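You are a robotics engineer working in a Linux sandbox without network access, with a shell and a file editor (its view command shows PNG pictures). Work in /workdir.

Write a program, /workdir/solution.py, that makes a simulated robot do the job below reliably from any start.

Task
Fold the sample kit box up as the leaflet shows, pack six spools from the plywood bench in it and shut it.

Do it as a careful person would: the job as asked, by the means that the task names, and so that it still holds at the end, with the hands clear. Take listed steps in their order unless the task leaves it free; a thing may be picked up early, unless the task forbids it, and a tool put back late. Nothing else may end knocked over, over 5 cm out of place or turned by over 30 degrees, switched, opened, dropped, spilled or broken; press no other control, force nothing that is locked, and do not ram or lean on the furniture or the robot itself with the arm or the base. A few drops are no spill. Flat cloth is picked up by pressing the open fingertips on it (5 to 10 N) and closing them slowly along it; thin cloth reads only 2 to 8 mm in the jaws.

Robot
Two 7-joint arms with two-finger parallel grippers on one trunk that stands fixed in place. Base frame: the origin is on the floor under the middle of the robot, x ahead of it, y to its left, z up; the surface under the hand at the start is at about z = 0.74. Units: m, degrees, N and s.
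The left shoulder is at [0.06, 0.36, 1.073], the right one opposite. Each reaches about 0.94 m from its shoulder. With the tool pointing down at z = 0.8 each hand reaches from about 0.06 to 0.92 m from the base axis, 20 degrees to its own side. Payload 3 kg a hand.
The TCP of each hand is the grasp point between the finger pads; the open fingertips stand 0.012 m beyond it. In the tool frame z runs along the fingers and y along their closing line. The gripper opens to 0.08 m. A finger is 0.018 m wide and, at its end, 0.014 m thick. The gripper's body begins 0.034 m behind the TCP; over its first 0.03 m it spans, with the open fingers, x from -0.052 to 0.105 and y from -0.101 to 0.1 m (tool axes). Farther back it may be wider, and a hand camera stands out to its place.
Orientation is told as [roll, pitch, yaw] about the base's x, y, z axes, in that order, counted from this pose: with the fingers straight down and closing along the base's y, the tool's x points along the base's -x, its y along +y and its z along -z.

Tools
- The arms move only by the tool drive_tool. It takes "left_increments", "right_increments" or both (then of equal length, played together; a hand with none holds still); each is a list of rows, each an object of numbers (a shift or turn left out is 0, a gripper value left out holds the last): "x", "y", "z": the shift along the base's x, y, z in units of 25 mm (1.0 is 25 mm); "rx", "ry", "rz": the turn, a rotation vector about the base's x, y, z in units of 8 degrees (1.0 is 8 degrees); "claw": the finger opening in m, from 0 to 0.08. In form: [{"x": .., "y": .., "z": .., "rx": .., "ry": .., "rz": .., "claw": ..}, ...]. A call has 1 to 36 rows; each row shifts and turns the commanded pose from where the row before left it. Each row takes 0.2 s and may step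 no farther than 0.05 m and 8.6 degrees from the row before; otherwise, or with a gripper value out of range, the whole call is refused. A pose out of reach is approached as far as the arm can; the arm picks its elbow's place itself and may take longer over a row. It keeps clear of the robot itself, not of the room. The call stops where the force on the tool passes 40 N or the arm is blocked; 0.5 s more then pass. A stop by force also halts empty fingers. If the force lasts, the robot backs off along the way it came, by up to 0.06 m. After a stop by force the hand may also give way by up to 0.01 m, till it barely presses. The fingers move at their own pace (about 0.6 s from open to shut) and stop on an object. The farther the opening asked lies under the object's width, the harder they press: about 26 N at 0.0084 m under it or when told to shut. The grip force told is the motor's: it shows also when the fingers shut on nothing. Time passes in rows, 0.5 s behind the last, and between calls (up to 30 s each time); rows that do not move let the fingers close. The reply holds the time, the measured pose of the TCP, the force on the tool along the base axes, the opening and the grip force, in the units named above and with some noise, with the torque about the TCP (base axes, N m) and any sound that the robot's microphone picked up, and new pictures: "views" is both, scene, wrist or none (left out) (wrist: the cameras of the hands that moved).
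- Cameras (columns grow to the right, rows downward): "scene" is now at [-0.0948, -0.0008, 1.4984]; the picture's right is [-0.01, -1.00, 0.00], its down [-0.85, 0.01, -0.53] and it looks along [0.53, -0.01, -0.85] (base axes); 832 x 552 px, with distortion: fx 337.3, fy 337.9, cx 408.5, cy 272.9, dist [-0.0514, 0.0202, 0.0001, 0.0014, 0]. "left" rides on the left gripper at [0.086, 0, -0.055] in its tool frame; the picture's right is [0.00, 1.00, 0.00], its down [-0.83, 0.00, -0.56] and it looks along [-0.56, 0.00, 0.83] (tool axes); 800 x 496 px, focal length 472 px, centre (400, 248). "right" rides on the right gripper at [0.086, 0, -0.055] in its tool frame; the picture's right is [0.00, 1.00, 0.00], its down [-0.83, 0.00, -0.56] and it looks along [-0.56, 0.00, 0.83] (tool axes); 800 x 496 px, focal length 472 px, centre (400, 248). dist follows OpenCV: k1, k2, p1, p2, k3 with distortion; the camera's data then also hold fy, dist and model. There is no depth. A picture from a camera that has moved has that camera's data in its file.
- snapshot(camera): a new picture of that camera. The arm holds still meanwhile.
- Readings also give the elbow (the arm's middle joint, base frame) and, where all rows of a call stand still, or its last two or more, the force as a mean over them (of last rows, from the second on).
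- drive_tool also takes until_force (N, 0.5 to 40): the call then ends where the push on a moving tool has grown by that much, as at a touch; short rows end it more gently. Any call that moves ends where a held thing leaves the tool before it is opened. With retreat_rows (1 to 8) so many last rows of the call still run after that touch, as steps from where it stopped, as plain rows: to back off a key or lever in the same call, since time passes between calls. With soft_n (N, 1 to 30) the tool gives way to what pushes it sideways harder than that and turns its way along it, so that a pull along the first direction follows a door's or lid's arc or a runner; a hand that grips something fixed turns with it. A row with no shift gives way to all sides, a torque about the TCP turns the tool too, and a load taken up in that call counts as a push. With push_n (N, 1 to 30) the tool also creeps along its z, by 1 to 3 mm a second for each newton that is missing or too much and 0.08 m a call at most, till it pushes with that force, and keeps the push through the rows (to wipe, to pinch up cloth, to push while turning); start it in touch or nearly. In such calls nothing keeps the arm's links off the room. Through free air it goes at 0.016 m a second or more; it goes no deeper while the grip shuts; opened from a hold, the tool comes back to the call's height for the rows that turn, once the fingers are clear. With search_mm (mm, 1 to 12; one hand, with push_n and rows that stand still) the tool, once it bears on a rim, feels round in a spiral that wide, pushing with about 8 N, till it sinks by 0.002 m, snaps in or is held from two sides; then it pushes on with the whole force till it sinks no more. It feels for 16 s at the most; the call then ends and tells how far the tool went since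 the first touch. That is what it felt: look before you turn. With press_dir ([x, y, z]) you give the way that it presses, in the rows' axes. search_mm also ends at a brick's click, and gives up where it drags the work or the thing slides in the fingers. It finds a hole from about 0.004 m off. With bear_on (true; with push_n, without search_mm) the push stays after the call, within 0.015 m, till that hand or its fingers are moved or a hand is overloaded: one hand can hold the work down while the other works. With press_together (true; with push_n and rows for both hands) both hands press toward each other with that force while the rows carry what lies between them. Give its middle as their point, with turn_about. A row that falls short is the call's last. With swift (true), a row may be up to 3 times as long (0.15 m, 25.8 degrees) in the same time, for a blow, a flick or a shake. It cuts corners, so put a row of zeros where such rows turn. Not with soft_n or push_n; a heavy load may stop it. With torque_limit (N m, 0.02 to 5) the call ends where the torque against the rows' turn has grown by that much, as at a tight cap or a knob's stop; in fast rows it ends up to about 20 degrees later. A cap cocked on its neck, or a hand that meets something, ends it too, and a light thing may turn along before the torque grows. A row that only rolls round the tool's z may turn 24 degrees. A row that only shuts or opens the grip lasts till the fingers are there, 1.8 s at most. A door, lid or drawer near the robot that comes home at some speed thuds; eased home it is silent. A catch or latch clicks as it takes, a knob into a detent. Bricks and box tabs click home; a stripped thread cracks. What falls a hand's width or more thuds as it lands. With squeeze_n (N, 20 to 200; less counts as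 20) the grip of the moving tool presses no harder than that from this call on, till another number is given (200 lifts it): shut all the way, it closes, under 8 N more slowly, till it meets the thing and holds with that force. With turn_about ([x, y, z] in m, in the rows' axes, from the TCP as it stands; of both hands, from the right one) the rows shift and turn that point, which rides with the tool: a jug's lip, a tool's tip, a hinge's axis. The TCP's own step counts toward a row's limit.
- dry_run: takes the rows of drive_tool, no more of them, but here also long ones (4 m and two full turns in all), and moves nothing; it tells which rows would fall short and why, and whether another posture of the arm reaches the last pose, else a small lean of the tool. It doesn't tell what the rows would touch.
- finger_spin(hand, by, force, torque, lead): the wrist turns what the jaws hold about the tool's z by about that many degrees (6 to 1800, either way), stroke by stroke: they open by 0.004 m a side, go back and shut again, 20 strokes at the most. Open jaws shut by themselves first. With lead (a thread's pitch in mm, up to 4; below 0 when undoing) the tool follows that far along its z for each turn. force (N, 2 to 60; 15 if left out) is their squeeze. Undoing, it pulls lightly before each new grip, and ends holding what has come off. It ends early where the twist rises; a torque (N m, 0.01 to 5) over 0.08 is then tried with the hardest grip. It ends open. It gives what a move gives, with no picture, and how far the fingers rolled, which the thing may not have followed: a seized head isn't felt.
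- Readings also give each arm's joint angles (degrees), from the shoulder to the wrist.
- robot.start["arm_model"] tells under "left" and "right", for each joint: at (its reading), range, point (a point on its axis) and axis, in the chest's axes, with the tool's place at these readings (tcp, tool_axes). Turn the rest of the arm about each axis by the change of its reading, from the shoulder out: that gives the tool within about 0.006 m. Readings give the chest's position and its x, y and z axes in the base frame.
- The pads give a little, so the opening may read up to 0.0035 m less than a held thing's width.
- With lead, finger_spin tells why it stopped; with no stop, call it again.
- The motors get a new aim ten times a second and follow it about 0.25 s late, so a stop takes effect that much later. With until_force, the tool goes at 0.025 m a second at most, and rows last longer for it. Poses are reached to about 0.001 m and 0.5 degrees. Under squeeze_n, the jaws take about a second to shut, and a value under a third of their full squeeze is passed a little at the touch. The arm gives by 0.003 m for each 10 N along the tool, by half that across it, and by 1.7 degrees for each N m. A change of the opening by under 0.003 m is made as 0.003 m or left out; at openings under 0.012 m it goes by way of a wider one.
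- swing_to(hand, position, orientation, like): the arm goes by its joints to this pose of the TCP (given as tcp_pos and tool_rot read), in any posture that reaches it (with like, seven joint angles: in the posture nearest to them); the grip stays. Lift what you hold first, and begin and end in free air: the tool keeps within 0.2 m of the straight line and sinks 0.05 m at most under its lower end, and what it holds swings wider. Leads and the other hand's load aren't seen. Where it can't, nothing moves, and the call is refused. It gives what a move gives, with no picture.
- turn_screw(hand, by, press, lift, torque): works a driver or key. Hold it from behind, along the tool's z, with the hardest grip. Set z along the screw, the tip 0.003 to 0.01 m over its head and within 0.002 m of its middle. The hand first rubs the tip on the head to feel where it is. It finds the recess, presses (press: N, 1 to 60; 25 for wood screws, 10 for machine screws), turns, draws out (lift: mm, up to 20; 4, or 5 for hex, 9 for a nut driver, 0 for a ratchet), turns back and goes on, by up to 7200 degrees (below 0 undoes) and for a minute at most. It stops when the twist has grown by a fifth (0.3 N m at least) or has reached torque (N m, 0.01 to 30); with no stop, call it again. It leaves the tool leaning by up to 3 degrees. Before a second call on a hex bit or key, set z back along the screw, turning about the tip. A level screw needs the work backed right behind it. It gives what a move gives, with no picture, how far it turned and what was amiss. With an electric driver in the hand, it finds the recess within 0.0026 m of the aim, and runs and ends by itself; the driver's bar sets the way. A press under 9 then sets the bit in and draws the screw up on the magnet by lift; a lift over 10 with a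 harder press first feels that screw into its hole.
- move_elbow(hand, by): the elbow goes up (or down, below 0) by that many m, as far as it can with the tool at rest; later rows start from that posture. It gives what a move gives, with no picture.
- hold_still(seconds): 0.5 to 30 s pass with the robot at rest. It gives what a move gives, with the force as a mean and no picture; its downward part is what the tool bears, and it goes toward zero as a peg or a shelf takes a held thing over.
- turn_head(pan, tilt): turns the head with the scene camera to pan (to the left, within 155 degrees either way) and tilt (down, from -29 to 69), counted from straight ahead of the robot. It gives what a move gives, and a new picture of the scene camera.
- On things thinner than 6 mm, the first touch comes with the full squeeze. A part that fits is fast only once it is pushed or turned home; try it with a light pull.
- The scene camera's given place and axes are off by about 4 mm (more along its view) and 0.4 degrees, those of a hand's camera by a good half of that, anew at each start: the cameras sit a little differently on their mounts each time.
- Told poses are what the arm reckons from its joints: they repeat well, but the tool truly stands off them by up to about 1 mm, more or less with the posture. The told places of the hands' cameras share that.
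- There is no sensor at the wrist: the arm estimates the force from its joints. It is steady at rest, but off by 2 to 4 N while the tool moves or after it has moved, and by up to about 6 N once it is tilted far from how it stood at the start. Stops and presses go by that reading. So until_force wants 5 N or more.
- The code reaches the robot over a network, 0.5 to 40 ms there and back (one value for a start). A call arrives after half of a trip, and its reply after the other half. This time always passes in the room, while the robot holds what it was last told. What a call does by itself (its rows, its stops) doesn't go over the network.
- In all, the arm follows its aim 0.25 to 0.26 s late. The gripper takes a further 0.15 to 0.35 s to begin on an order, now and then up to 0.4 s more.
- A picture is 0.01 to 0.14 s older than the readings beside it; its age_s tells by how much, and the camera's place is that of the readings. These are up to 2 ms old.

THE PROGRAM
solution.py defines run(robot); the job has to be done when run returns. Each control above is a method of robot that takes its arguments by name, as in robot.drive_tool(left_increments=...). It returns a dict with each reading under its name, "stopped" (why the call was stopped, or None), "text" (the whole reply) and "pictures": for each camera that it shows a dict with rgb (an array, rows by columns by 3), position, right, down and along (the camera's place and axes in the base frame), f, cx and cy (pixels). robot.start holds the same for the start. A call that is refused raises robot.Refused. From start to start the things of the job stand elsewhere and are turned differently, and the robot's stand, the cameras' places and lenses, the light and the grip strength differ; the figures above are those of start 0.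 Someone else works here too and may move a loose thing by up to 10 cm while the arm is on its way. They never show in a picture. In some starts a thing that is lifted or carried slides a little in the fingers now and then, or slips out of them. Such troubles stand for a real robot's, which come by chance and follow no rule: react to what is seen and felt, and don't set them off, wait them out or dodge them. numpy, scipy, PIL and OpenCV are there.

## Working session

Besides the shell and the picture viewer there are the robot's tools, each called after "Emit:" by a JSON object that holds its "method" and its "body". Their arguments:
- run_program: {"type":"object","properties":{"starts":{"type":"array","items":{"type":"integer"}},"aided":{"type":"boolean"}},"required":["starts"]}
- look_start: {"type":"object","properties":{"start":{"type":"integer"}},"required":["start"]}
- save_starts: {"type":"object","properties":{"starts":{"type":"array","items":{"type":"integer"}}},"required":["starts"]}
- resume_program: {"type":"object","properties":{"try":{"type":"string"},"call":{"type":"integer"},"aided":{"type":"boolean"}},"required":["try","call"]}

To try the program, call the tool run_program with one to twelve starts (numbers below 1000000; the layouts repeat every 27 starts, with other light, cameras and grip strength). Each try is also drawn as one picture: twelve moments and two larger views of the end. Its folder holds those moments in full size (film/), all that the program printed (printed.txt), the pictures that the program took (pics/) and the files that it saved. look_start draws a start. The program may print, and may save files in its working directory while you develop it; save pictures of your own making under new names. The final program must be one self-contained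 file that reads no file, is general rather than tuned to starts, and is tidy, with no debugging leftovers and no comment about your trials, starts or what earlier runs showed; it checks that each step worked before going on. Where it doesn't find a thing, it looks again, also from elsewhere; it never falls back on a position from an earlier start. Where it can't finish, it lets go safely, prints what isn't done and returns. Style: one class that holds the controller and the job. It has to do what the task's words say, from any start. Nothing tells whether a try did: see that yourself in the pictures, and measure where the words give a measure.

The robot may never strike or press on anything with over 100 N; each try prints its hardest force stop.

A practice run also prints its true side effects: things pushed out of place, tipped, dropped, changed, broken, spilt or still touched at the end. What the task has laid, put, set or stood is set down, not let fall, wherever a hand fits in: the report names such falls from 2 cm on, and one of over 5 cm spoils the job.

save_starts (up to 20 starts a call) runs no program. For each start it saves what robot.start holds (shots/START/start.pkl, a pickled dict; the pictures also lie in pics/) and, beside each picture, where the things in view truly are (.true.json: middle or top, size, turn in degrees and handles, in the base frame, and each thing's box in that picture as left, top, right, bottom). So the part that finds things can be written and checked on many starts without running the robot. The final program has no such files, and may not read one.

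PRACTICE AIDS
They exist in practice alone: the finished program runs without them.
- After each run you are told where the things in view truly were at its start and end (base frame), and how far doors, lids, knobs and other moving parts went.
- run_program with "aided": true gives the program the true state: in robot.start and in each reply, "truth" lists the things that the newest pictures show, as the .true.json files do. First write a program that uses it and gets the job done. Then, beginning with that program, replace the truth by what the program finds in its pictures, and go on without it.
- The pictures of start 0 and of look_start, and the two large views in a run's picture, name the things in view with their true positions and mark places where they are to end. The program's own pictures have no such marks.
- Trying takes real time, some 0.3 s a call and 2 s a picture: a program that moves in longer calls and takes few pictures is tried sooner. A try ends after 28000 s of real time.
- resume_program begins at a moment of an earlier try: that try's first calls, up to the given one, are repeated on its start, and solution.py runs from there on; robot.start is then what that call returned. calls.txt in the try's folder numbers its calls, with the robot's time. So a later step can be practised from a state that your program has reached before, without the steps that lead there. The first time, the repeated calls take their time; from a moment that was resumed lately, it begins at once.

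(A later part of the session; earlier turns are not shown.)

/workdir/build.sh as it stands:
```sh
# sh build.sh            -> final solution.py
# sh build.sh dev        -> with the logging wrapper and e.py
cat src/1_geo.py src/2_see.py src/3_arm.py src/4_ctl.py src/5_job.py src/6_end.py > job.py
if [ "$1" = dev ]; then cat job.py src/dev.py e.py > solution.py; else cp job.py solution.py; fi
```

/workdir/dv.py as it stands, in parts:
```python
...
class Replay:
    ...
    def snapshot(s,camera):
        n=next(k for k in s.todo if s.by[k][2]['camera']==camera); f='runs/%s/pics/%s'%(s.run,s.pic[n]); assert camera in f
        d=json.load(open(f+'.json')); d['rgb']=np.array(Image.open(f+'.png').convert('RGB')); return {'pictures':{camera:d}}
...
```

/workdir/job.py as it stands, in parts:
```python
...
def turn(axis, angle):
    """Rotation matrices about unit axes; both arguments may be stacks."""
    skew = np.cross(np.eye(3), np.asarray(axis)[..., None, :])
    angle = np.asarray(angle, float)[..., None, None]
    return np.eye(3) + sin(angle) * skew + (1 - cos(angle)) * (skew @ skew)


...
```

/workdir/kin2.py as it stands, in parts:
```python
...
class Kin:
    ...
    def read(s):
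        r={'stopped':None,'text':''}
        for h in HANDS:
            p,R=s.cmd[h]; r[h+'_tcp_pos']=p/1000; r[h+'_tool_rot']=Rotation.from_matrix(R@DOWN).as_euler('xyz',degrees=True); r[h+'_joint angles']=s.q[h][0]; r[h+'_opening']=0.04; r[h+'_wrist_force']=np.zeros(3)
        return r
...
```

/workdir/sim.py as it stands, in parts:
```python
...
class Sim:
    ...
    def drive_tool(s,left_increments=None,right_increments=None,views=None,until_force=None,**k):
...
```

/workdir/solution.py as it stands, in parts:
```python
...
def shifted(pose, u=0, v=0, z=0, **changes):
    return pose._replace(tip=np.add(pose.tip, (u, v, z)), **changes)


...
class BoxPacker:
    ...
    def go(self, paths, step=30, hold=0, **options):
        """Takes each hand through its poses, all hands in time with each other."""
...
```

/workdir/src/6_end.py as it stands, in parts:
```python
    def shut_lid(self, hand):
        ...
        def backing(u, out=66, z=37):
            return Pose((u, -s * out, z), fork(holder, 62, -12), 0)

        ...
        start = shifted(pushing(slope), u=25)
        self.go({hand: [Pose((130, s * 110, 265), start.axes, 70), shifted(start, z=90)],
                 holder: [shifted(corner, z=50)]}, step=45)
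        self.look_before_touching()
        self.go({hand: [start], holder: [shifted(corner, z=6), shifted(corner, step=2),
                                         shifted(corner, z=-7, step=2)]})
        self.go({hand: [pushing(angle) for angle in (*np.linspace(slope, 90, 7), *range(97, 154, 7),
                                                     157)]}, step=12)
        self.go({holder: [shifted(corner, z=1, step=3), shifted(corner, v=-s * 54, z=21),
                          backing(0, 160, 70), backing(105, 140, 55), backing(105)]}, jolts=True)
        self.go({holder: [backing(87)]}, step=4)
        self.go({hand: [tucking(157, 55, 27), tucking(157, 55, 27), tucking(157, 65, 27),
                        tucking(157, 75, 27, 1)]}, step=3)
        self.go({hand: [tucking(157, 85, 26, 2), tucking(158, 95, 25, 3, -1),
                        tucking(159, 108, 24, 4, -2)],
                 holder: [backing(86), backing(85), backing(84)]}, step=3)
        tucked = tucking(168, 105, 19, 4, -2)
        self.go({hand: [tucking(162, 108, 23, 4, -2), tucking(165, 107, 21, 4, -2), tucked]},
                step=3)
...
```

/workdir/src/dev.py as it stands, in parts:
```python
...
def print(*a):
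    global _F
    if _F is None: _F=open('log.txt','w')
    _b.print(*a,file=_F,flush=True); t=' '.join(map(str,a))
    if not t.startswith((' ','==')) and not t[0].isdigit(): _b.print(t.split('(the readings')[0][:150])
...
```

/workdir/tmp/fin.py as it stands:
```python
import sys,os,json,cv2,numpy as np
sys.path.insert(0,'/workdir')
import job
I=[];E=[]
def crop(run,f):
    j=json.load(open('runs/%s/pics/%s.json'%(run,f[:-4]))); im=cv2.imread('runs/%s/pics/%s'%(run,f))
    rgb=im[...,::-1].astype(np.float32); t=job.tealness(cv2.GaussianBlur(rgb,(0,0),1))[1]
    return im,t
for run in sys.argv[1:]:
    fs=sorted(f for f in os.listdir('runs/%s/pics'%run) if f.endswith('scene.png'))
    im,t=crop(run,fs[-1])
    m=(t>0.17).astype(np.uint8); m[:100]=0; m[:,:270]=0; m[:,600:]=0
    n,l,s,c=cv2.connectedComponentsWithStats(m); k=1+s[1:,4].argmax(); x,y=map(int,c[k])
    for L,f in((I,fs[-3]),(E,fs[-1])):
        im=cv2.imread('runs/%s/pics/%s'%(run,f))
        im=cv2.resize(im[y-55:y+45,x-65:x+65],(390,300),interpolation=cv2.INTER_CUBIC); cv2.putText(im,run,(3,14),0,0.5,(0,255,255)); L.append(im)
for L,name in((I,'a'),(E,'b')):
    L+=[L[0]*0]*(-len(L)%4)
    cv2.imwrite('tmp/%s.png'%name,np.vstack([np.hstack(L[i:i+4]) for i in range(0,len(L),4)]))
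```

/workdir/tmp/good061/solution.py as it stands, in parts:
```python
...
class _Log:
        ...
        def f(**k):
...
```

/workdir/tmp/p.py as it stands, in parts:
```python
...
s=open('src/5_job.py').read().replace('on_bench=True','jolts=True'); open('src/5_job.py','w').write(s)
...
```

```bash
cd /workdir; python3 tmp/fin.py $(ls runs | grep ^064); ls runs/064_start237/pics | grep png | tail -24 | tr '\n' ' '; echo; tail -75 runs/064_start237/calls.txt | tr '\n' ';'
```

```text
506_right.png 510_left.png 515_left.png 523_scene.png 524_left.png 525_right.png 529_scene.png 530_left.png 531_right.png 542_scene.png 543_left.png 544_right.png 551_scene.png 552_left.png 553_right.png 564_scene.png 565_left.png 566_right.png 573_scene.png 574_left.png 575_right.png 594_scene.png 595_left.png 596_right.png 
487 868.9 s drive_tool;488 868.9 s snapshot;489 869.0 s snapshot;490 869.0 s snapshot;491 872.1 s swing_to;492 876.3 s swing_to;493 879.6 s drive_tool;494 879.6 s snapshot;495 879.7 s snapshot;496 879.7 s snapshot;497 883.5 s drive_tool;498 890.8 s drive_tool;499 892.0 s drive_tool;500 895.7 s drive_tool;501 899.3 s drive_tool;502 901.2 s drive_tool;503 902.6 s swing_to;504 904.5 s swing_to;505 906.6 s swing_to;506 907.9 s drive_tool;507 907.9 s snapshot;508 908.0 s snapshot;509 908.1 s snapshot;510 912.4 s swing_to;511 914.0 s swing_to;512 915.4 s swing_to;513 916.7 s swing_to;514 918.0 s swing_to;515 920.6 s drive_tool;516 920.6 s snapshot;517 920.7 s snapshot;518 920.7 s snapshot;519 923.7 s drive_tool;520 929.9 s drive_tool;521 931.1 s drive_tool;522 934.8 s drive_tool;523 938.6 s drive_tool;524 940.5 s drive_tool;525 941.8 s swing_to;526 943.8 s swing_to;527 945.8 s swing_to;528 947.1 s drive_tool;529 947.1 s snapshot;530 947.2 s snapshot;531 947.3 s snapshot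;532 951.3 s swing_to;533 952.8 s swing_to;534 954.2 s swing_to;535 955.4 s swing_to;536 956.8 s swing_to;537 959.4 s drive_tool;538 959.4 s snapshot;539 959.5 s snapshot;540 959.5 s snapshot;541 962.5 s drive_tool;542 968.7 s drive_tool;543 972.4 s drive_tool;544 973.9 s drive_tool;545 976.8 s drive_tool;546 979.0 s drive_tool;547 980.7 s drive_tool;548 981.9 s drive_tool;549 983.2 s drive_tool;550 984.3 s drive_tool;551 992.9 s hold_still;552 994.4 s drive_tool;553 996.1 s drive_tool;554 998.1 s drive_tool;555 999.5 s swing_to;556 1001.3 s swing_to;557 1003.2 s swing_to;558 1004.5 s drive_tool;559 1004.5 s snapshot;560 1004.6 s snapshot;561 1004.7 s snapshot;
```

View /workdir/tmp/a.png

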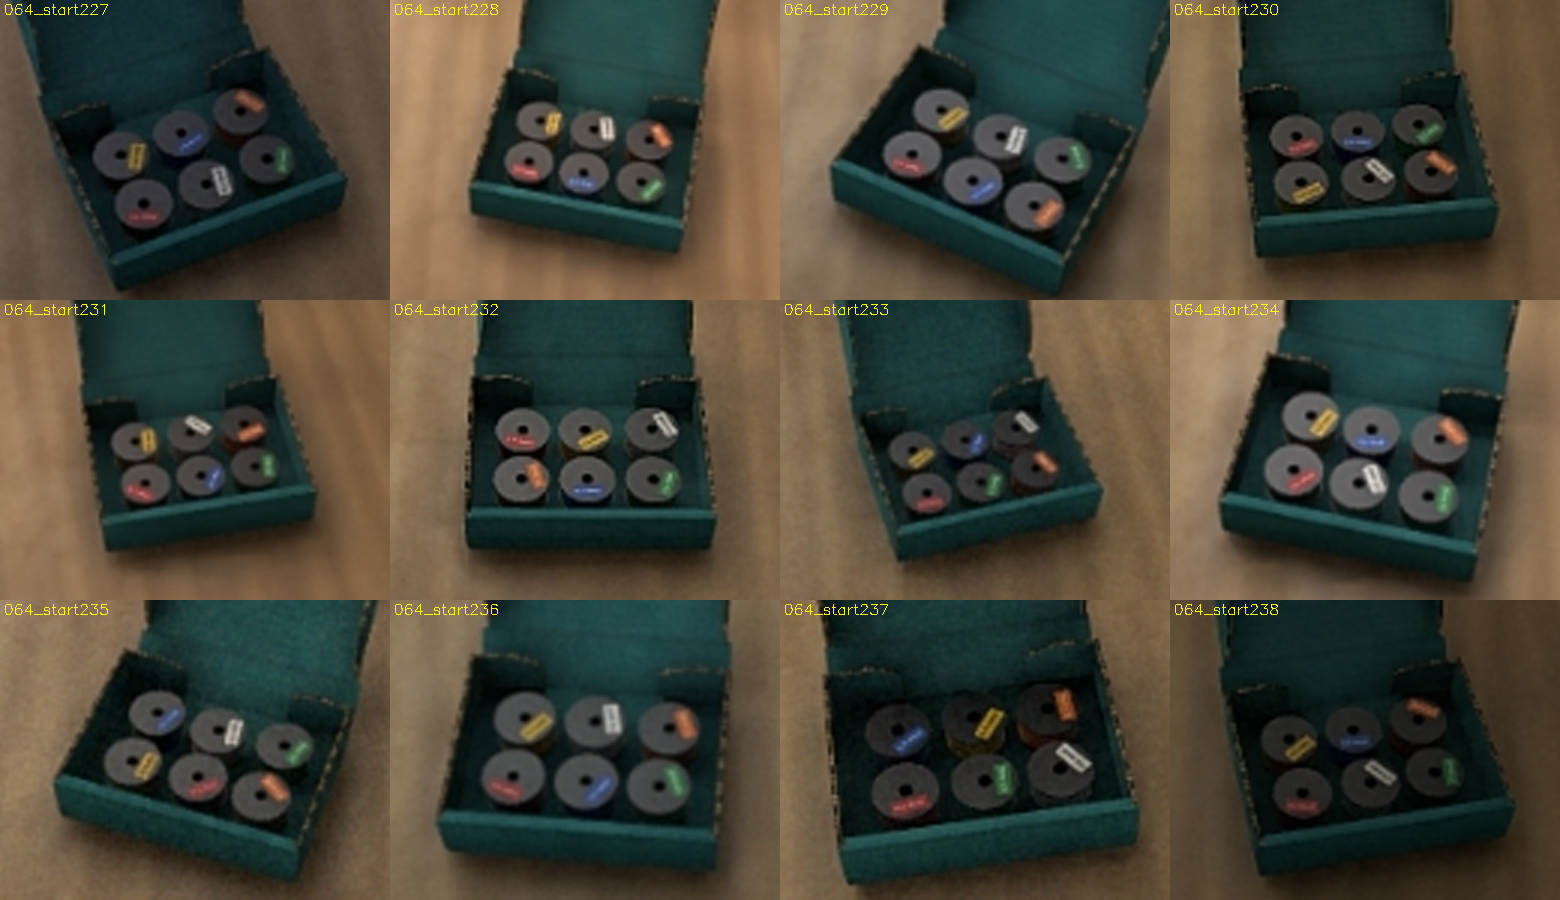

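```bash
cd /workdir; cat > e.py <<'EOF'
def run(robot):
    r=robot.start
    for k in ('left_tcp_pos','left_tool_rot','left_wrist_force','left_joint angles','left_elbow','right_tcp_pos','right_tool_rot','right_wrist_force','right_joint angles','right_elbow'): _b.print(k,r[k])
    for c in ('scene','left','right'): robot.snapshot(camera=c)
    hd=np.radians(-5); R=turn(Z,-5)
    rows=[dict(zip('xyz',(R@np.array([0,0,8/3])/25).tolist()))]*3+[dict(zip('xyz',(R@np.array([0,-27,10])/25).tolist()))]*2
    d=robot.drive_tool(right_increments=rows[:3]); _b.print(d['text'])
    robot.snapshot(camera='scene')
    d=robot.drive_tool(right_increments=rows[3:]); _b.print(d['text'])
    robot.snapshot(camera='scene')
EOF
sh build.sh dev
```

```text
(no output)
```

Emit:
{"method": "resume_program", "body": {"try": "064_start237", "call": 498}}

```text
start 237: the program ran to its end; ended at 893 s after 7 calls; force stops 2, the hardest at 40 N; side effects: kit box lid is still touched; picture: runs/065_start237/film.png
truly, at the start (base frame, m): sample kit box middle [0.424, -0.079, 0.741], turned -98.0 degrees; spool middle [0.366, 0.193, 0.752], turned -80.0 degrees; sample kit box inside top [0.425, -0.079, 0.743], turned -98.0 degrees; spool middle [0.333, -0.309, 0.752], turned 4.0 degrees; spool middle [0.359, 0.101, 0.752], turned -83.0 degrees; spool middle [0.56, 0.141, 0.752], turned -37.0 degrees; spool middle [0.354, -0.399, 0.752], turned 33.0 degrees; spool middle [0.495, -0.306, 0.752], turned 0.0 degrees; sample kit box left side middle [0.439, 0.036, 0.741], turned to 0.0 degrees (shut 90.0, open 0.0); sample kit box left back ear middle [0.531, 0.023, 0.741], turned to 0.0 degrees (shut 90.0, open 0.0); sample kit box left front ear middle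 [0.344, 0.048, 0.741], turned to -0.0 degrees (shut 90.0, open 0.0); sample kit box left lid wing middle [0.62, 0.001, 0.741], turned to 0.0 degrees (shut 90.0, open 0.0); sample kit box back wall middle [0.516, -0.091, 0.741], turned to -0.0 degrees (shut 90.0, open 0.0); sample kit box front wall middle [0.331, -0.067, 0.741], turned to -0.0 degrees (shut 90.0, open 0.0); sample kit box lid middle [0.603, -0.103, 0.741], turned to 0.0 degrees (shut 90.0, open 0.0); sample kit box wall top middle [0.307, -0.063, 0.741], turned to -0.0 degrees (shut 90.0, open 0.0)
truly, at the end (base frame, m): sample kit box middle [0.42, -0.086, 0.741], turned -92.0 degrees; spool middle [0.396, -0.085, 0.755], turned -5.0 degrees; spool middle [0.395, -0.137, 0.755], turned 34.0 degrees; sample kit box lid flap middle [0.354, -0.083, 0.828], turned to 55.2 degrees (shut 90.0, open 0.0); sample kit box wall top middle [0.351, -0.083, 0.785], turned to 90.1 degrees (shut 90.0, open 0.0); sample kit box inner wall middle [0.355, -0.083, 0.763], turned to 89.0 degrees (shut 90.0, open 0.0); sample kit box front wall middle [0.348, -0.083, 0.763], turned to 89.3 degrees (shut 90.0, open 0.0); sample kit box lid middle [0.429, -0.086, 0.811], turned to 66.2 degrees (shut 90.0, open 0.0); sample kit box right front ear middle [0.349, -0.15, 0.763], turned to 89.5 degrees (shut 90.0, open 0.0); sample kit box right lid wing middle [0.417, -0.173, 0.797], turned to 96.5 degrees (shut 90.0, open 0.0); sample kit box right side middle [0.416, -0.179, 0.763], turned to 90.1 degrees (shut 90.0, open 0.0); sample kit box back wall middle [0.491, -0.088, 0.763], turned to 90.6 degrees (shut 90.0, open 0.0)
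truly, parts that move: sample kit box left side turns from 90 (shut) to 0 (open) degrees: 0 at the start, 0 to 146.9 on the way, 89.1 at the end; sample kit box left back ear turns from 90 (shut) to 0 (open) degrees: 0 at the start, -29.4 to 150 on the way, 90.1 at the end; sample kit box left front ear turns from 90 (shut) to 0 (open) degrees: -0 at the start, -29.5 to 149.6 on the way, 89.5 at the end; sample kit box left lid wing turns from 90 (shut) to 0 (open) degrees: 0 at the start, 0 to 162.3 on the way, 93.2 at the end; sample kit box back wall turns from 90 (shut) to 0 (open) degrees: -0 at the start, -0.9 to 90.6 on the way, 90.6 at the end; sample kit box front wall turns from 90 (shut) to 0 (open) degrees: -0 at the start, -0 to 90.9 on the way, 89.3 at the end; sample kit box lid turns from 90 (shut) to 0 (open) degrees: 0 at the start, -0.3 to 66.3 on the way, 66.2 at the end; sample kit box wall top turns from 90 (shut) to 0 (open) degrees: -0 at the start, -0 to 98 on the way, 90.1 at the end
left_tcp_pos [0.3486, -0.1036, 0.8414]
left_tool_rot [3.9, -0.2, -92.0]
left_wrist_force [0.2, 0.7, 2.0]
left_joint angles [20.6, 26.4, 36.1, 127.8, -35.3, 32.6, -8.2]
left_elbow [0.2299, 0.244, 1.3261]
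right_tcp_pos [0.3404, -0.1791, 0.7978]
right_tool_rot [0.6, 58.6, -91.3]
right_wrist_force [-1.1, 1.1, 26.9]
right_joint angles [129.3, -28.8, -123.7, 160.0, 91.6, 34.9, 2.1]
right_elbow [0.2351, -0.4651, 1.328]
t: 892.1
left_tcp_pos: [0.3489, -0.1034, 0.8412]
left_tool_rot: [3.8, -0.2, -92.0]
left_wrist_force: [0.6, 0.9, 1.2]
left_torque: [-0.32, -0.05, 0.07]
left_opening: 0.07
left_grasp_force: 0.9
left_joint angles: [20.6, 26.4, 36.1, 127.8, -35.2, 32.6, -8.3]
left_elbow: [0.2299, 0.244, 1.3261]
right_tcp_pos: [0.34, -0.1809, 0.7982]
right_tool_rot: [0.2, 58.2, -91.8]
right_wrist_force: [-1.5, 0.9, -1.0]
right_torque: [-0.03, -0.11, 0.04]
right_opening: 0.0007
right_grasp_force: 0.0
right_joint angles: [128.9, -28.3, -123.3, 160.3, 91.7, 34.7, 2.6]
right_elbow: [0.233, -0.4639, 1.3302]
right joints allow a turn about the tool's z of: [110.0, -210.0]
chest position: [0.0, 0.0, 1.0731]
chest axes: [[1.0, 0.0, 0.0], [0.0, 1.0, 0.0], [0.0, 0.0, 1.0]]
head pan, tilt: [-13.4, 55.3]
stops so far: 2, the hardest at 40 N
stopped in row 3 (right hand): the force on the tool passed its limit at 40 N (the readings are from after the stop); the commanded pose is now the measured one
t: 893.1
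left_tcp_pos: [0.349, -0.1036, 0.8412]
left_tool_rot: [3.8, -0.2, -92.0]
left_wrist_force: [0.8, 0.2, 0.3]
left_torque: [-0.22, -0.08, 0.03]
left_opening: 0.07
left_grasp_force: 0.4
left_joint angles: [20.6, 26.5, 36.1, 127.8, -35.2, 32.7, -8.3]
left_elbow: [0.2311, 0.244, 1.326]
right_tcp_pos: [0.3345, -0.2347, 0.8183]
right_tool_rot: [0.2, 58.1, -91.9]
right_wrist_force: [-0.2, -0.6, -1.5]
right_torque: [0.18, 0.07, 0.21]
right_opening: 0.0
right_grasp_force: 0.0
right_joint angles: [118.8, -16.4, -122.5, 164.8, 80.5, 45.0, 9.6]
right_elbow: [0.1842, -0.442, 1.364]
right joints allow a turn about the tool's z of: [110.0, -280.0]
chest position: [0.0, -0.0001, 1.0731]
chest axes: [[1.0, 0.0, 0.0], [0.0, 1.0, 0.0001], [0.0, -0.0001, 1.0]]
head pan, tilt: [-13.4, 55.3]
stops so far: 2, the hardest at 40 N
```

```bash
cd /workdir; printf 'def run(robot):\n    Dev(robot).run()\n' > e.py; sh build.sh; cmp solution.py tmp/good063/solution.py && echo "final restored"
cat > tmp/two.py <<'EOF'
import os,cv2,numpy as np
rows=[]
for run in ('063_start220','064_start232'):
    fs=sorted(f for f in os.listdir('runs/%s/pics'%run) if f.endswith('.png'))
    print(run,' '.join(f[:-4] for f in fs[-62:]))
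EOF
python3 tmp/two.py
```

```text
final restored
063_start220 251_scene 252_left 253_right 261_scene 262_left 263_right 286_scene 287_left 288_right 292_scene 293_left 294_right 312_scene 313_left 314_right 321_left 335_scene 336_left 337_right 341_left 346_left 355_scene 356_left 357_right 361_right 366_right 374_scene 375_left 376_right 383_left 388_left 397_scene 398_left 399_right 409_scene 410_left 411_right 415_left 420_left 429_scene 430_left 431_right 435_left 440_left 449_scene 450_left 451_right 455_left 464_scene 465_left 466_right 470_left 475_left 483_scene 484_left 485_right 489_scene 490_left 491_right 511_scene 512_left 513_right
064_start232 269_right 285_scene 286_left 287_right 291_scene 292_left 293_right 308_scene 309_left 310_right 318_scene 319_left 320_right 344_scene 345_left 346_right 353_scene 354_left 355_right 373_scene 374_left 375_right 379_right 384_right 392_scene 393_left 394_right 401_right 406_right 418_scene 419_left 420_right 425_left 434_scene 435_left 436_right 440_left 445_left 453_scene 454_left 455_right 459_right 464_right 472_scene 473_left 474_right 478_left 483_left 491_scene 492_left 493_right 497_left 502_left 510_scene 511_left 512_right 519_scene 520_left 521_right 540_scene 541_left 542_right
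```

```bash
cd /workdir; python3 - <<'EOF'
import cv2,numpy as np
R=[]
for run,fs in (('063_start220',('449_scene','455_left','464_scene')),('064_start232',('418_scene','425_left','434_scene'))):
    I=[]
    for f in fs:
        im=cv2.imread('runs/%s/pics/%s.png'%(run,f))
        if 'scene' in f: im=im[140:420,160:610]
        im=cv2.resize(im,(520,324)); cv2.putText(im,run+' '+f,(3,14),0,0.5,(0,255,255)); I.append(im)
    R.append(np.hstack(I))
cv2.imwrite('tmp/a.png',np.vstack(R))
EOF
```

```text
(no output)
```

View /workdir/tmp/a.png

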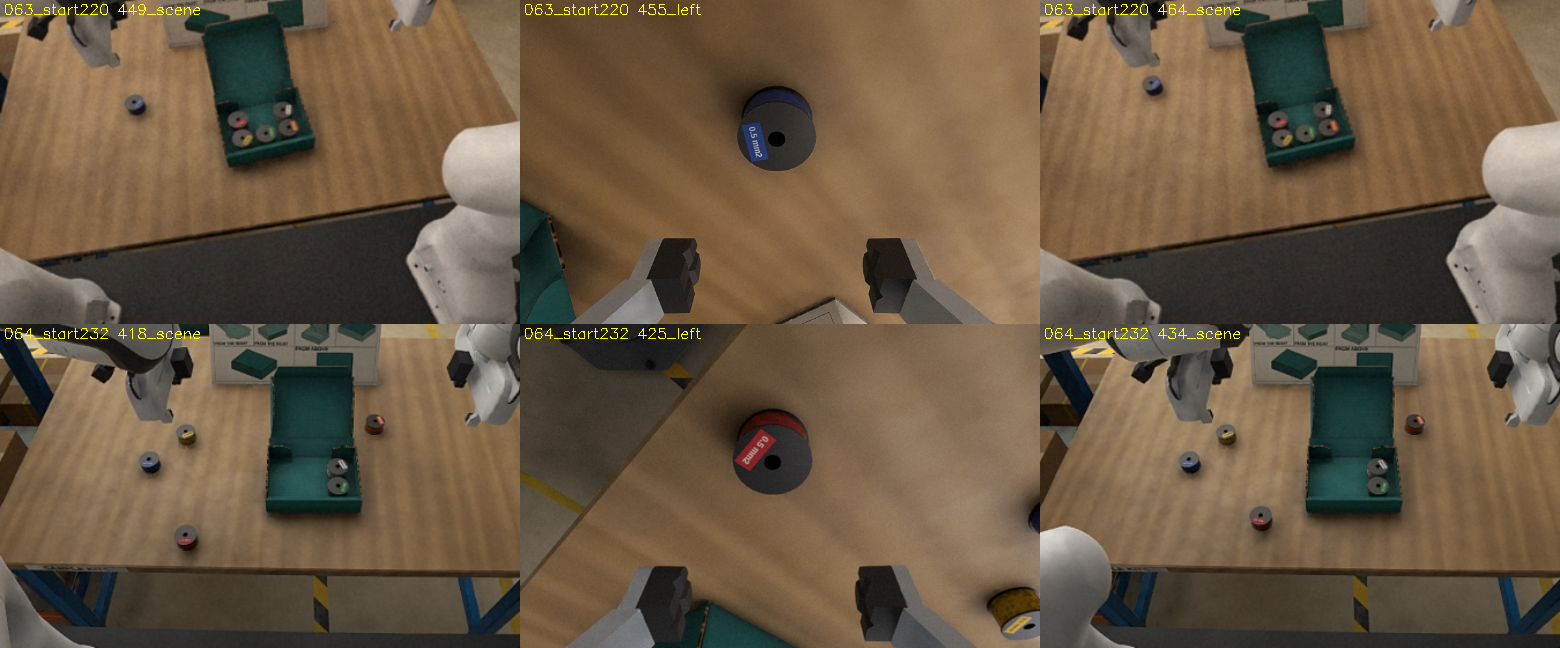

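```bash
cd /workdir; python3 - <<'EOF'
p='src/6_end.py'; s=open(p).read()
a='''        self.go({holder: [shifted(corner, z=1, step=3), shifted(corner, v=-s * 54, z=21),
                          backing(0, 160, 70), backing(105, 140, 55), backing(105)]}, jolts=True)
'''
b='''        self.go({holder: [shifted(corner, z=1)]}, step=3, hold=1, jolts=True)
        self.go({holder: [shifted(corner, v=-s * 54, z=21), backing(0, 160, 70),
                          backing(105, 140, 55), backing(105)]}, jolts=True)
'''
assert s.count(a)==1; open(p,'w').write(s.replace(a,b))
EOF
sh build.sh; python3 -m py_compile solution.py; diff solution.py tmp/good063/solution.py; awk 'length>100' solution.py | wc -l
```

```text
1464,1466c1464,1465
<         self.go({holder: [shifted(corner, z=1)]}, step=3, hold=1, jolts=True)
<         self.go({holder: [shifted(corner, v=-s * 54, z=21), backing(0, 160, 70),
<                           backing(105, 140, 55), backing(105)]}, jolts=True)
---
>         self.go({holder: [shifted(corner, z=1, step=3), shifted(corner, v=-s * 54, z=21),
>                           backing(0, 160, 70), backing(105, 140, 55), backing(105)]}, jolts=True)
0
```

Emit:
{"method": "run_program", "body": {"starts": [239,240,241,242,264,301,302,303,304,305,306,307], "aided": false}}

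```text
start 239: the program ran to its end; ended at 1171 s after 637 calls; force stops 2, the hardest at 40 N; side effects: none; picture: runs/066_start239/film.png
truly, at the start (base frame, m): sample kit box middle [0.45, 0.061, 0.741], turned -110.0 degrees; spool middle [0.458, 0.317, 0.752], turned -48.0 degrees; sample kit box inside top [0.452, 0.06, 0.743], turned -110.0 degrees; spool middle [0.338, -0.191, 0.752], turned 18.0 degrees; spool middle [0.548, -0.212, 0.752], turned 66.0 degrees; spool middle [0.49, 0.234, 0.752], turned -51.0 degrees; spool middle [0.454, -0.283, 0.752], turned -21.0 degrees; spool middle [0.315, 0.261, 0.752], turned -106.0 degrees; sample kit box right lid wing middle [0.586, -0.102, 0.741], turned to 0.0 degrees (shut 90.0, open 0.0); sample kit box right back ear middle [0.497, -0.079, 0.741], turned to 0.0 degrees (shut 90.0, open 0.0); sample kit box left side middle [0.49, 0.169, 0.741], turned to 0.0 degrees (shut 90.0, open 0.0); sample kit box left front ear middle [0.4, 0.202, 0.741], turned to -0.0 degrees (shut 90.0, open 0.0); sample kit box lid flap middle [0.699, -0.03, 0.741], turned to 0.0 degrees (shut 90.0, open 0.0); sample kit box lid middle [0.62, -0.002, 0.741], turned to 0.0 degrees (shut 90.0, open 0.0); sample kit box left back ear middle [0.577, 0.137, 0.741], turned to 0.0 degrees (shut 90.0, open 0.0); sample kit box back wall middle [0.538, 0.029, 0.741], turned to -0.0 degrees (shut 90.0, open 0.0)
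truly, at the end (base frame, m): sample kit box middle [0.482, 0.146, 0.741], turned -116.0 degrees; sample kit box inside top [0.484, 0.145, 0.743], turned -116.0 degrees; sample kit box right back ear middle [0.513, 0.053, 0.763], turned to 89.3 degrees (shut 90.0, open 0.0); sample kit box left front ear middle [0.451, 0.236, 0.763], turned to 89.5 degrees (shut 90.0, open 0.0); sample kit box right lid wing middle [0.447, 0.064, 0.765], turned to 93.0 degrees (shut 90.0, open 0.0); sample kit box left side middle [0.524, 0.23, 0.763], turned to 89.6 degrees (shut 90.0, open 0.0); sample kit box right side middle [0.44, 0.061, 0.763], turned to 89.7 degrees (shut 90.0, open 0.0); sample kit box left lid wing middle [0.526, 0.221, 0.766], turned to 100.3 degrees (shut 90.0, open 0.0); sample kit box wall top middle [0.421, 0.176, 0.785], turned to 85.6 degrees (shut 90.0, open 0.0); sample kit box back wall middle [0.547, 0.113, 0.763], turned to 87.2 degrees (shut 90.0, open 0.0); sample kit box front wall middle [0.418, 0.178, 0.763], turned to 89.3 degrees (shut 90.0, open 0.0); sample kit box inner wall middle [0.425, 0.174, 0.764], turned to 93.4 degrees (shut 90.0, open 0.0); sample kit box lid middle [0.489, 0.142, 0.782], turned to 95.1 degrees (shut 90.0, open 0.0); sample kit box lid flap middle [0.429, 0.172, 0.762], turned to 84.4 degrees (shut 90.0, open 0.0); box leaflet middle [0.854, 0.017, 0.873], turned -93.0 degrees
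truly, parts that move: sample kit box right lid wing turns from 90 (shut) to 0 (open) degrees: 0 at the start, -0.1 to 159.2 on the way, 93 at the end; sample kit box right back ear turns from 90 (shut) to 0 (open) degrees: 0 at the start, -13.7 to 148.9 on the way, 89.3 at the end; sample kit box left side turns from 90 (shut) to 0 (open) degrees: 0 at the start, 0 to 146.5 on the way, 89.6 at the end; sample kit box left front ear turns from 90 (shut) to 0 (open) degrees: -0 at the start, -27.9 to 149.8 on the way, 89.5 at the end; sample kit box lid flap turns from 90 (shut) to 0 (open) degrees: 0 at the start, -1 to 109.4 on the way, 84.4 at the end; sample kit box lid turns from 90 (shut) to 0 (open) degrees: 0 at the start, -1.3 to 95.1 on the way, 95.1 at the end; sample kit box left back ear turns from 90 (shut) to 0 (open) degrees: 0 at the start, -12.9 to 149.6 on the way, 86 at the end; sample kit box back wall turns from 90 (shut) to 0 (open) degrees: -0 at the start, -1.5 to 90.6 on the way, 87.2 at the end
rolling the front in: the front slipped off the finger
folding the lid's left wing: stopped in row 3 (left hand): the force on the tool passed its limit at 40 N (the readings are from after the stop); the commanded pose is now the measured one
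folding the lid's left wing: stopped in row 3 (left hand): the force on the tool passed its limit at 40 N (the readings are from after the stop); the commanded pose is now the measured one
While carrying a spool: stopped in row 7 (left hand): the held thing left the tool; the commanded pose is now the measured one
packing spool 2: the spool has slipped out of the grip
packing spool 6: no spool was seen that a hand has room to take
The box is folded, packed and shut.

start 240: the program ran to its end; ended at 794 s after 437 calls; force stops 0; side effects: none; picture: runs/066_start240/film.png
truly, at the start (base frame, m): sample kit box middle [0.453, -0.022, 0.741], turned -67.0 degrees; spool middle [0.399, -0.329, 0.752], turned -25.0 degrees; sample kit box inside top [0.455, -0.021, 0.743], turned -67.0 degrees; spool middle [0.446, 0.196, 0.752], turned -19.0 degrees; spool middle [0.374, -0.224, 0.752], turned -16.0 degrees; spool middle [0.296, 0.17, 0.752], turned -61.0 degrees; spool middle [0.522, -0.226, 0.752], turned 39.0 degrees; spool middle [0.552, 0.239, 0.752], turned -95.0 degrees; sample kit box left back ear middle [0.493, 0.121, 0.741], turned to 0.0 degrees (shut 90.0, open 0.0); sample kit box left lid wing middle [0.581, 0.148, 0.741], turned to 0.0 degrees (shut 90.0, open 0.0); sample kit box right back ear middle [0.584, -0.091, 0.741], turned to 0.0 degrees (shut 90.0, open 0.0); sample kit box right side middle [0.499, -0.128, 0.741], turned to 0.0 degrees (shut 90.0, open 0.0); sample kit box left side middle [0.408, 0.084, 0.741], turned to 0.0 degrees (shut 90.0, open 0.0); box leaflet middle [0.835, -0.039, 0.873], turned -91.0 degrees; sample kit box right lid wing middle [0.664, -0.047, 0.741], turned to 0.0 degrees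 (shut 90.0, open 0.0); sample kit box right front ear middle [0.411, -0.166, 0.741], turned to -0.0 degrees (shut 90.0, open 0.0)
truly, at the end (base frame, m): sample kit box middle [0.452, -0.029, 0.741], turned -64.0 degrees; sample kit box inside top [0.454, -0.028, 0.743], turned -64.0 degrees; sample kit box left back ear middle [0.483, 0.064, 0.763], turned to 89.3 degrees (shut 90.0, open 0.0); sample kit box right side middle [0.494, -0.113, 0.763], turned to 89.5 degrees (shut 90.0, open 0.0); sample kit box right front ear middle [0.42, -0.119, 0.763], turned to 89.5 degrees (shut 90.0, open 0.0); sample kit box right lid wing middle [0.496, -0.106, 0.766], turned to 93.8 degrees (shut 90.0, open 0.0); sample kit box left lid wing middle [0.418, 0.052, 0.766], turned to 96.8 degrees (shut 90.0, open 0.0); sample kit box left side middle [0.411, 0.056, 0.763], turned to 89.5 degrees (shut 90.0, open 0.0); sample kit box wall top middle [0.391, -0.059, 0.785], turned to 86.2 degrees (shut 90.0, open 0.0); sample kit box back wall middle [0.518, 0.003, 0.763], turned to 87.2 degrees (shut 90.0, open 0.0); sample kit box lid middle [0.459, -0.026, 0.782], turned to 94.9 degrees (shut 90.0, open 0.0); sample kit box front wall middle [0.388, -0.06, 0.763], turned to 89.3 degrees (shut 90.0, open 0.0); sample kit box inner wall middle [0.394, -0.057, 0.764], turned to 92.8 degrees (shut 90.0, open 0.0); sample kit box lid flap middle [0.398, -0.055, 0.762], turned to 84.7 degrees (shut 90.0, open 0.0)
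truly, parts that move: sample kit box left back ear turns from 90 (shut) to 0 (open) degrees: 0 at the start, -12.8 to 149.3 on the way, 89.3 at the end; sample kit box left lid wing turns from 90 (shut) to 0 (open) degrees: 0 at the start, -0.1 to 164.2 on the way, 96.8 at the end; sample kit box right back ear turns from 90 (shut) to 0 (open) degrees: 0 at the start, -12.8 to 150.2 on the way, 89.4 at the end; sample kit box right side turns from 90 (shut) to 0 (open) degrees: 0 at the start, 0 to 146.4 on the way, 89.5 at the end; sample kit box left side turns from 90 (shut) to 0 (open) degrees: 0 at the start, 0 to 146.6 on the way, 89.5 at the end; sample kit box right lid wing turns from 90 (shut) to 0 (open) degrees: 0 at the start, 0 to 161.5 on the way, 93.8 at the end; sample kit box right front ear turns from 90 (shut) to 0 (open) degrees: -0 at the start, -27.9 to 149.3 on the way, 89.5 at the end; sample kit box back wall turns from 90 (shut) to 0 (open) degrees: -0 at the start, -1.7 to 90.6 on the way, 87.2 at the end
The box is folded, packed and shut.

start 241: the program ran to its end; ended at 813 s after 452 calls; force stops 2, the hardest at 40 N; side effects: none; picture: runs/066_start241/film.png
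truly, at the start (base frame, m): sample kit box middle [0.38, -0.05, 0.741], turned -82.0 degrees; spool middle [0.382, 0.252, 0.752], turned -51.0 degrees; sample kit box inside top [0.381, -0.05, 0.743], turned -82.0 degrees; spool middle [0.509, -0.29, 0.752], turned 15.0 degrees; spool middle [0.42, 0.15, 0.752], turned -20.0 degrees; spool middle [0.299, -0.304, 0.752], turned -21.0 degrees; spool middle [0.428, -0.311, 0.752], turned 10.0 degrees; spool middle [0.301, 0.179, 0.752], turned -67.0 degrees; sample kit box right back ear middle [0.488, -0.151, 0.741], turned to 0.0 degrees (shut 90.0, open 0.0); sample kit box right side middle [0.396, -0.164, 0.741], turned to 0.0 degrees (shut 90.0, open 0.0); sample kit box right lid wing middle [0.577, -0.128, 0.741], turned to 0.0 degrees (shut 90.0, open 0.0); sample kit box left lid wing middle [0.546, 0.081, 0.741], turned to 0.0 degrees (shut 90.0, open 0.0); sample kit box right front ear middle [0.302, -0.178, 0.741], turned to -0.0 degrees (shut 90.0, open 0.0); sample kit box lid flap middle [0.642, -0.011, 0.741], turned to 0.0 degrees (shut 90.0, open 0.0); sample kit box left back ear middle [0.454, 0.078, 0.741], turned to 0.0 degrees (shut 90.0, open 0.0); sample kit box back wall middle [0.472, -0.036, 0.741], turned to -0.0 degrees (shut 90.0, open 0.0)
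truly, at the end (base frame, m): sample kit box middle [0.376, -0.038, 0.741], turned -92.0 degrees; sample kit box inside top [0.378, -0.038, 0.743], turned -92.0 degrees; sample kit box left side middle [0.38, 0.056, 0.763], turned to 89.6 degrees (shut 90.0, open 0.0); sample kit box left lid wing middle [0.384, 0.049, 0.765], turned to 96.4 degrees (shut 90.0, open 0.0); sample kit box right back ear middle [0.443, -0.11, 0.763], turned to 89.4 degrees (shut 90.0, open 0.0); sample kit box right lid wing middle [0.378, -0.127, 0.765], turned to 91.5 degrees (shut 90.0, open 0.0); sample kit box left back ear middle [0.447, 0.029, 0.763], turned to 89.3 degrees (shut 90.0, open 0.0); sample kit box right side middle [0.373, -0.132, 0.763], turned to 89.6 degrees (shut 90.0, open 0.0); sample kit box lid middle [0.383, -0.038, 0.781], turned to 95.3 degrees (shut 90.0, open 0.0); sample kit box back wall middle [0.449, -0.041, 0.763], turned to 87.3 degrees (shut 90.0, open 0.0); sample kit box wall top middle [0.308, -0.036, 0.785], turned to 89.6 degrees (shut 90.0, open 0.0); sample kit box lid flap middle [0.316, -0.036, 0.761], turned to 84.2 degrees (shut 90.0, open 0.0); sample kit box inner wall middle [0.312, -0.036, 0.763], turned to 89.5 degrees (shut 90.0, open 0.0); sample kit box front wall middle [0.305, -0.036, 0.763], turned to 89.3 degrees (shut 90.0, open 0.0); box leaflet middle [0.789, -0.08, 0.873], turned -90.0 degrees
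truly, parts that move: sample kit box right back ear turns from 90 (shut) to 0 (open) degrees: 0 at the start, -40.3 to 149.9 on the way, 89.4 at the end; sample kit box right side turns from 90 (shut) to 0 (open) degrees: 0 at the start, 0 to 149.4 on the way, 89.6 at the end; sample kit box right lid wing turns from 90 (shut) to 0 (open) degrees: 0 at the start, 0 to 160.4 on the way, 91.5 at the end; sample kit box left lid wing turns from 90 (shut) to 0 (open) degrees: 0 at the start, 0 to 164.9 on the way, 96.4 at the end; sample kit box right front ear turns from 90 (shut) to 0 (open) degrees: -0 at the start, -40.3 to 150.1 on the way, 89.5 at the end; sample kit box lid flap turns from 90 (shut) to 0 (open) degrees: 0 at the start, 0 to 115.7 on the way, 84.2 at the end; sample kit box left back ear turns from 90 (shut) to 0 (open) degrees: 0 at the start, -28.7 to 149.9 on the way, 89.3 at the end; sample kit box back wall turns from 90 (shut) to 0 (open) degrees: -0 at the start, -0.8 to 90.6 on the way, 87.3 at the end
The box is folded, packed and shut.

start 242: the program ran to its end; ended at 810 s after 453 calls; force stops 2, the hardest at 40 N; side effects: none; picture: runs/066_start242/film.png
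truly, at the start (base frame, m): sample kit box middle [0.496, 0.044, 0.741], turned -104.0 degrees; spool middle [0.63, -0.19, 0.752], turned 55.0 degrees; sample kit box inside top [0.498, 0.043, 0.743], turned -104.0 degrees; spool middle [0.515, 0.224, 0.752], turned -46.0 degrees; spool middle [0.38, 0.235, 0.752], turned -85.0 degrees; spool middle [0.494, 0.337, 0.752], turned -84.0 degrees; spool middle [0.394, -0.225, 0.752], turned -6.0 degrees; spool middle [0.552, -0.287, 0.752], turned 41.0 degrees; sample kit box right back ear middle [0.558, -0.091, 0.741], turned to 0.0 degrees (shut 90.0, open 0.0); sample kit box right lid wing middle [0.649, -0.103, 0.741], turned to 0.0 degrees (shut 90.0, open 0.0); sample kit box right side middle [0.468, -0.068, 0.741], turned to 0.0 degrees (shut 90.0, open 0.0); sample kit box back wall middle [0.587, 0.021, 0.741], turned to -0.0 degrees (shut 90.0, open 0.0); sample kit box right front ear middle [0.376, -0.045, 0.741], turned to -0.0 degrees (shut 90.0, open 0.0); sample kit box left side middle [0.524, 0.156, 0.741], turned to 0.0 degrees (shut 90.0, open 0.0); sample kit box left back ear middle [0.614, 0.133, 0.741], turned to 0.0 degrees (shut 90.0, open 0.0); sample kit box lid middle [0.672, 0.0, 0.741], turned to 0.0 degrees (shut 90.0, open 0.0)
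truly, at the end (base frame, m): sample kit box middle [0.49, 0.039, 0.741], turned -101.0 degrees; sample kit box inside top [0.492, 0.038, 0.743], turned -101.0 degrees; sample kit box left side middle [0.508, 0.131, 0.763], turned to 89.5 degrees (shut 90.0, open 0.0); sample kit box left lid wing middle [0.511, 0.125, 0.766], turned to 91.0 degrees (shut 90.0, open 0.0); sample kit box right side middle [0.473, -0.054, 0.763], turned to 89.5 degrees (shut 90.0, open 0.0); sample kit box right lid wing middle [0.479, -0.048, 0.766], turned to 96.5 degrees (shut 90.0, open 0.0); sample kit box wall top middle [0.423, 0.051, 0.785], turned to 81.8 degrees (shut 90.0, open 0.0); sample kit box lid middle [0.497, 0.037, 0.782], turned to 94.4 degrees (shut 90.0, open 0.0); sample kit box inner wall middle [0.427, 0.05, 0.764], turned to 97.2 degrees (shut 90.0, open 0.0); sample kit box lid flap middle [0.431, 0.05, 0.762], turned to 85.4 degrees (shut 90.0, open 0.0); sample kit box front wall middle [0.42, 0.052, 0.763], turned to 89.4 degrees (shut 90.0, open 0.0); sample kit box back wall middle [0.562, 0.025, 0.763], turned to 87.8 degrees (shut 90.0, open 0.0)
truly, parts that move: sample kit box right back ear turns from 90 (shut) to 0 (open) degrees: 0 at the start, -12.8 to 149.7 on the way, 89.4 at the end; sample kit box right lid wing turns from 90 (shut) to 0 (open) degrees: 0 at the start, -0.1 to 165.4 on the way, 96.5 at the end; sample kit box right side turns from 90 (shut) to 0 (open) degrees: 0 at the start, 0 to 146.3 on the way, 89.5 at the end; sample kit box back wall turns from 90 (shut) to 0 (open) degrees: -0 at the start, -2 to 90.6 on the way, 87.8 at the end; sample kit box right front ear turns from 90 (shut) to 0 (open) degrees: -0 at the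 start, -27.9 to 149.8 on the way, 89.5 at the end; sample kit box left side turns from 90 (shut) to 0 (open) degrees: 0 at the start, 0 to 146.6 on the way, 89.5 at the end; sample kit box left back ear turns from 90 (shut) to 0 (open) degrees: 0 at the start, -13 to 149.7 on the way, 89.4 at the end; sample kit box lid turns from 90 (shut) to 0 (open) degrees: 0 at the start, -1 to 94.4 on the way, 94.4 at the end
While carrying a spool: stopped in row 4 (right hand): the held thing left the tool; the commanded pose is now the measured one
packing spool 4: the spool has slipped out of the grip
The box is folded, packed and shut.

start 264: the program ran to its end; ended at 791 s after 440 calls; force stops 0; side effects: none; picture: runs/066_start264/film.png
truly, at the start (base frame, m): sample kit box middle [0.424, -0.079, 0.741], turned -98.0 degrees; spool middle [0.366, 0.193, 0.752], turned -80.0 degrees; sample kit box inside top [0.425, -0.079, 0.743], turned -98.0 degrees; spool middle [0.333, -0.309, 0.752], turned 4.0 degrees; spool middle [0.359, 0.101, 0.752], turned -83.0 degrees; spool middle [0.56, 0.141, 0.752], turned -37.0 degrees; spool middle [0.354, -0.399, 0.752], turned 33.0 degrees; spool middle [0.495, -0.306, 0.752], turned 0.0 degrees; sample kit box left back ear middle [0.531, 0.023, 0.741], turned to 0.0 degrees (shut 90.0, open 0.0); sample kit box left lid wing middle [0.62, 0.001, 0.741], turned to 0.0 degrees (shut 90.0, open 0.0); sample kit box right back ear middle [0.5, -0.206, 0.741], turned to 0.0 degrees (shut 90.0, open 0.0); sample kit box left side middle [0.439, 0.036, 0.741], turned to 0.0 degrees (shut 90.0, open 0.0); sample kit box right side middle [0.408, -0.194, 0.741], turned to 0.0 degrees (shut 90.0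, open 0.0); sample kit box right lid wing middle [0.592, -0.208, 0.741], turned to 0.0 degrees (shut 90.0, open 0.0); sample kit box lid middle [0.603, -0.103, 0.741], turned to 0.0 degrees (shut 90.0, open 0.0); box leaflet middle [0.839, -0.08, 0.873], turned -90.0 degrees
truly, at the end (base frame, m): sample kit box middle [0.419, -0.079, 0.741], turned -97.0 degrees; sample kit box inside top [0.421, -0.079, 0.743], turned -97.0 degrees; sample kit box left side middle [0.43, 0.014, 0.763], turned to 89.6 degrees (shut 90.0, open 0.0); sample kit box left lid wing middle [0.434, 0.008, 0.765], turned to 94.0 degrees (shut 90.0, open 0.0); sample kit box right lid wing middle [0.413, -0.168, 0.765], turned to 92.4 degrees (shut 90.0, open 0.0); sample kit box right side middle [0.408, -0.172, 0.763], turned to 90.3 degrees (shut 90.0, open 0.0); sample kit box right back ear middle [0.479, -0.156, 0.763], turned to 89.4 degrees (shut 90.0, open 0.0); sample kit box lid middle [0.426, -0.08, 0.782], turned to 95.2 degrees (shut 90.0, open 0.0); sample kit box back wall middle [0.491, -0.088, 0.763], turned to 87.3 degrees (shut 90.0, open 0.0); sample kit box wall top middle [0.351, -0.071, 0.785], turned to 89.5 degrees (shut 90.0, open 0.0); sample kit box inner wall middle [0.355, -0.071, 0.763], turned to 89.5 degrees (shut 90.0, open 0.0); sample kit box lid flap middle [0.359, -0.072, 0.762], turned to 84.4 degrees (shut 90.0, open 0.0); sample kit box front wall middle [0.348, -0.071, 0.763], turned to 89.3 degrees (shut 90.0, open 0.0)
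truly, parts that move: sample kit box left back ear turns from 90 (shut) to 0 (open) degrees: 0 at the start, -28.4 to 149.3 on the way, 89.3 at the end; sample kit box left lid wing turns from 90 (shut) to 0 (open) degrees: 0 at the start, 0 to 160.8 on the way, 94 at the end; sample kit box right back ear turns from 90 (shut) to 0 (open) degrees: 0 at the start, -17.5 to 149.5 on the way, 89.4 at the end; sample kit box left side turns from 90 (shut) to 0 (open) degrees: 0 at the start, 0 to 146.7 on the way, 89.6 at the end; sample kit box right side turns from 90 (shut) to 0 (open) degrees: 0 at the start, 0 to 149 on the way, 90.3 at the end; sample kit box right lid wing turns from 90 (shut) to 0 (open) degrees: 0 at the start, 0 to 161.6 on the way, 92.4 at the end; sample kit box lid turns from 90 (shut) to 0 (open) degrees: 0 at the start, -0.3 to 95.2 on the way, 95.2 at the end; sample kit box left front ear turns from 90 (shut) to 0 (open) degrees: -0 at the start, -28.5 to 149.6 on the way, 89.5 at the end
The box is folded, packed and shut.

start 301: the program ran to its end; ended at 907 s after 480 calls; force stops 0; side effects: none; picture: runs/066_start301/film.png
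truly, at the start (base frame, m): sample kit box middle [0.399, -0.04, 0.741], turned -86.0 degrees; spool middle [0.512, 0.244, 0.752], turned -30.0 degrees; sample kit box inside top [0.401, -0.04, 0.743], turned -86.0 degrees; spool middle [0.46, 0.159, 0.752], turned -42.0 degrees; spool middle [0.263, -0.266, 0.752], turned -1.0 degrees; spool middle [0.289, 0.189, 0.752], turned -67.0 degrees; spool middle [0.325, -0.345, 0.752], turned -8.0 degrees; spool middle [0.396, -0.277, 0.752], turned 7.0 degrees; sample kit box left lid wing middle [0.576, 0.078, 0.741], turned to 0.0 degrees (shut 90.0, open 0.0); sample kit box left back ear middle [0.484, 0.082, 0.741], turned to 0.0 degrees (shut 90.0, open 0.0); sample kit box lid middle [0.58, -0.028, 0.741], turned to 0.0 degrees (shut 90.0, open 0.0); box leaflet middle [0.782, -0.044, 0.873], turned -90.0 degrees; sample kit box lid flap middle [0.664, -0.022, 0.741], turned to 0.0 degrees (shut 90.0, open 0.0); sample kit box back wall middle [0.492, -0.034, 0.741], turned to -0.0 degrees (shut 90.0, open 0.0); sample kit box left side middle [0.392, 0.076, 0.741], turned to 0.0 degrees (shut 90.0, open 0.0); sample kit box right back ear middle [0.5, -0.149, 0.741], turned to 0.0 degrees (shut 90.0, open 0.0)
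truly, at the end (base frame, m): sample kit box middle [0.387, -0.044, 0.741], turned -85.0 degrees; sample kit box inside top [0.388, -0.044, 0.743], turned -85.0 degrees; sample kit box right side middle [0.395, -0.138, 0.763], turned to 89.5 degrees (shut 90.0, open 0.0); sample kit box right lid wing middle [0.4, -0.132, 0.766], turned to 94.4 degrees (shut 90.0, open 0.0); sample kit box left back ear middle [0.448, 0.032, 0.763], turned to 89.3 degrees (shut 90.0, open 0.0); sample kit box left lid wing middle [0.383, 0.044, 0.766], turned to 93.0 degrees (shut 90.0, open 0.0); sample kit box left side middle [0.378, 0.049, 0.763], turned to 89.7 degrees (shut 90.0, open 0.0); sample kit box back wall middle [0.459, -0.037, 0.763], turned to 87.2 degrees (shut 90.0, open 0.0); sample kit box lid middle [0.394, -0.044, 0.782], turned to 95.0 degrees (shut 90.0, open 0.0); sample kit box wall top middle [0.318, -0.051, 0.784], turned to 91.4 degrees (shut 90.0, open 0.0); sample kit box lid flap middle [0.327, -0.05, 0.762], turned to 84.5 degrees (shut 90.0, open 0.0); sample kit box inner wall middle [0.322, -0.05, 0.763], turned to 87.6 degrees (shut 90.0, open 0.0); sample kit box front wall middle [0.315, -0.051, 0.763], turned to 89.3 degrees (shut 90.0, open 0.0); box leaflet middle [0.785, -0.043, 0.873], turned -90.0 degrees
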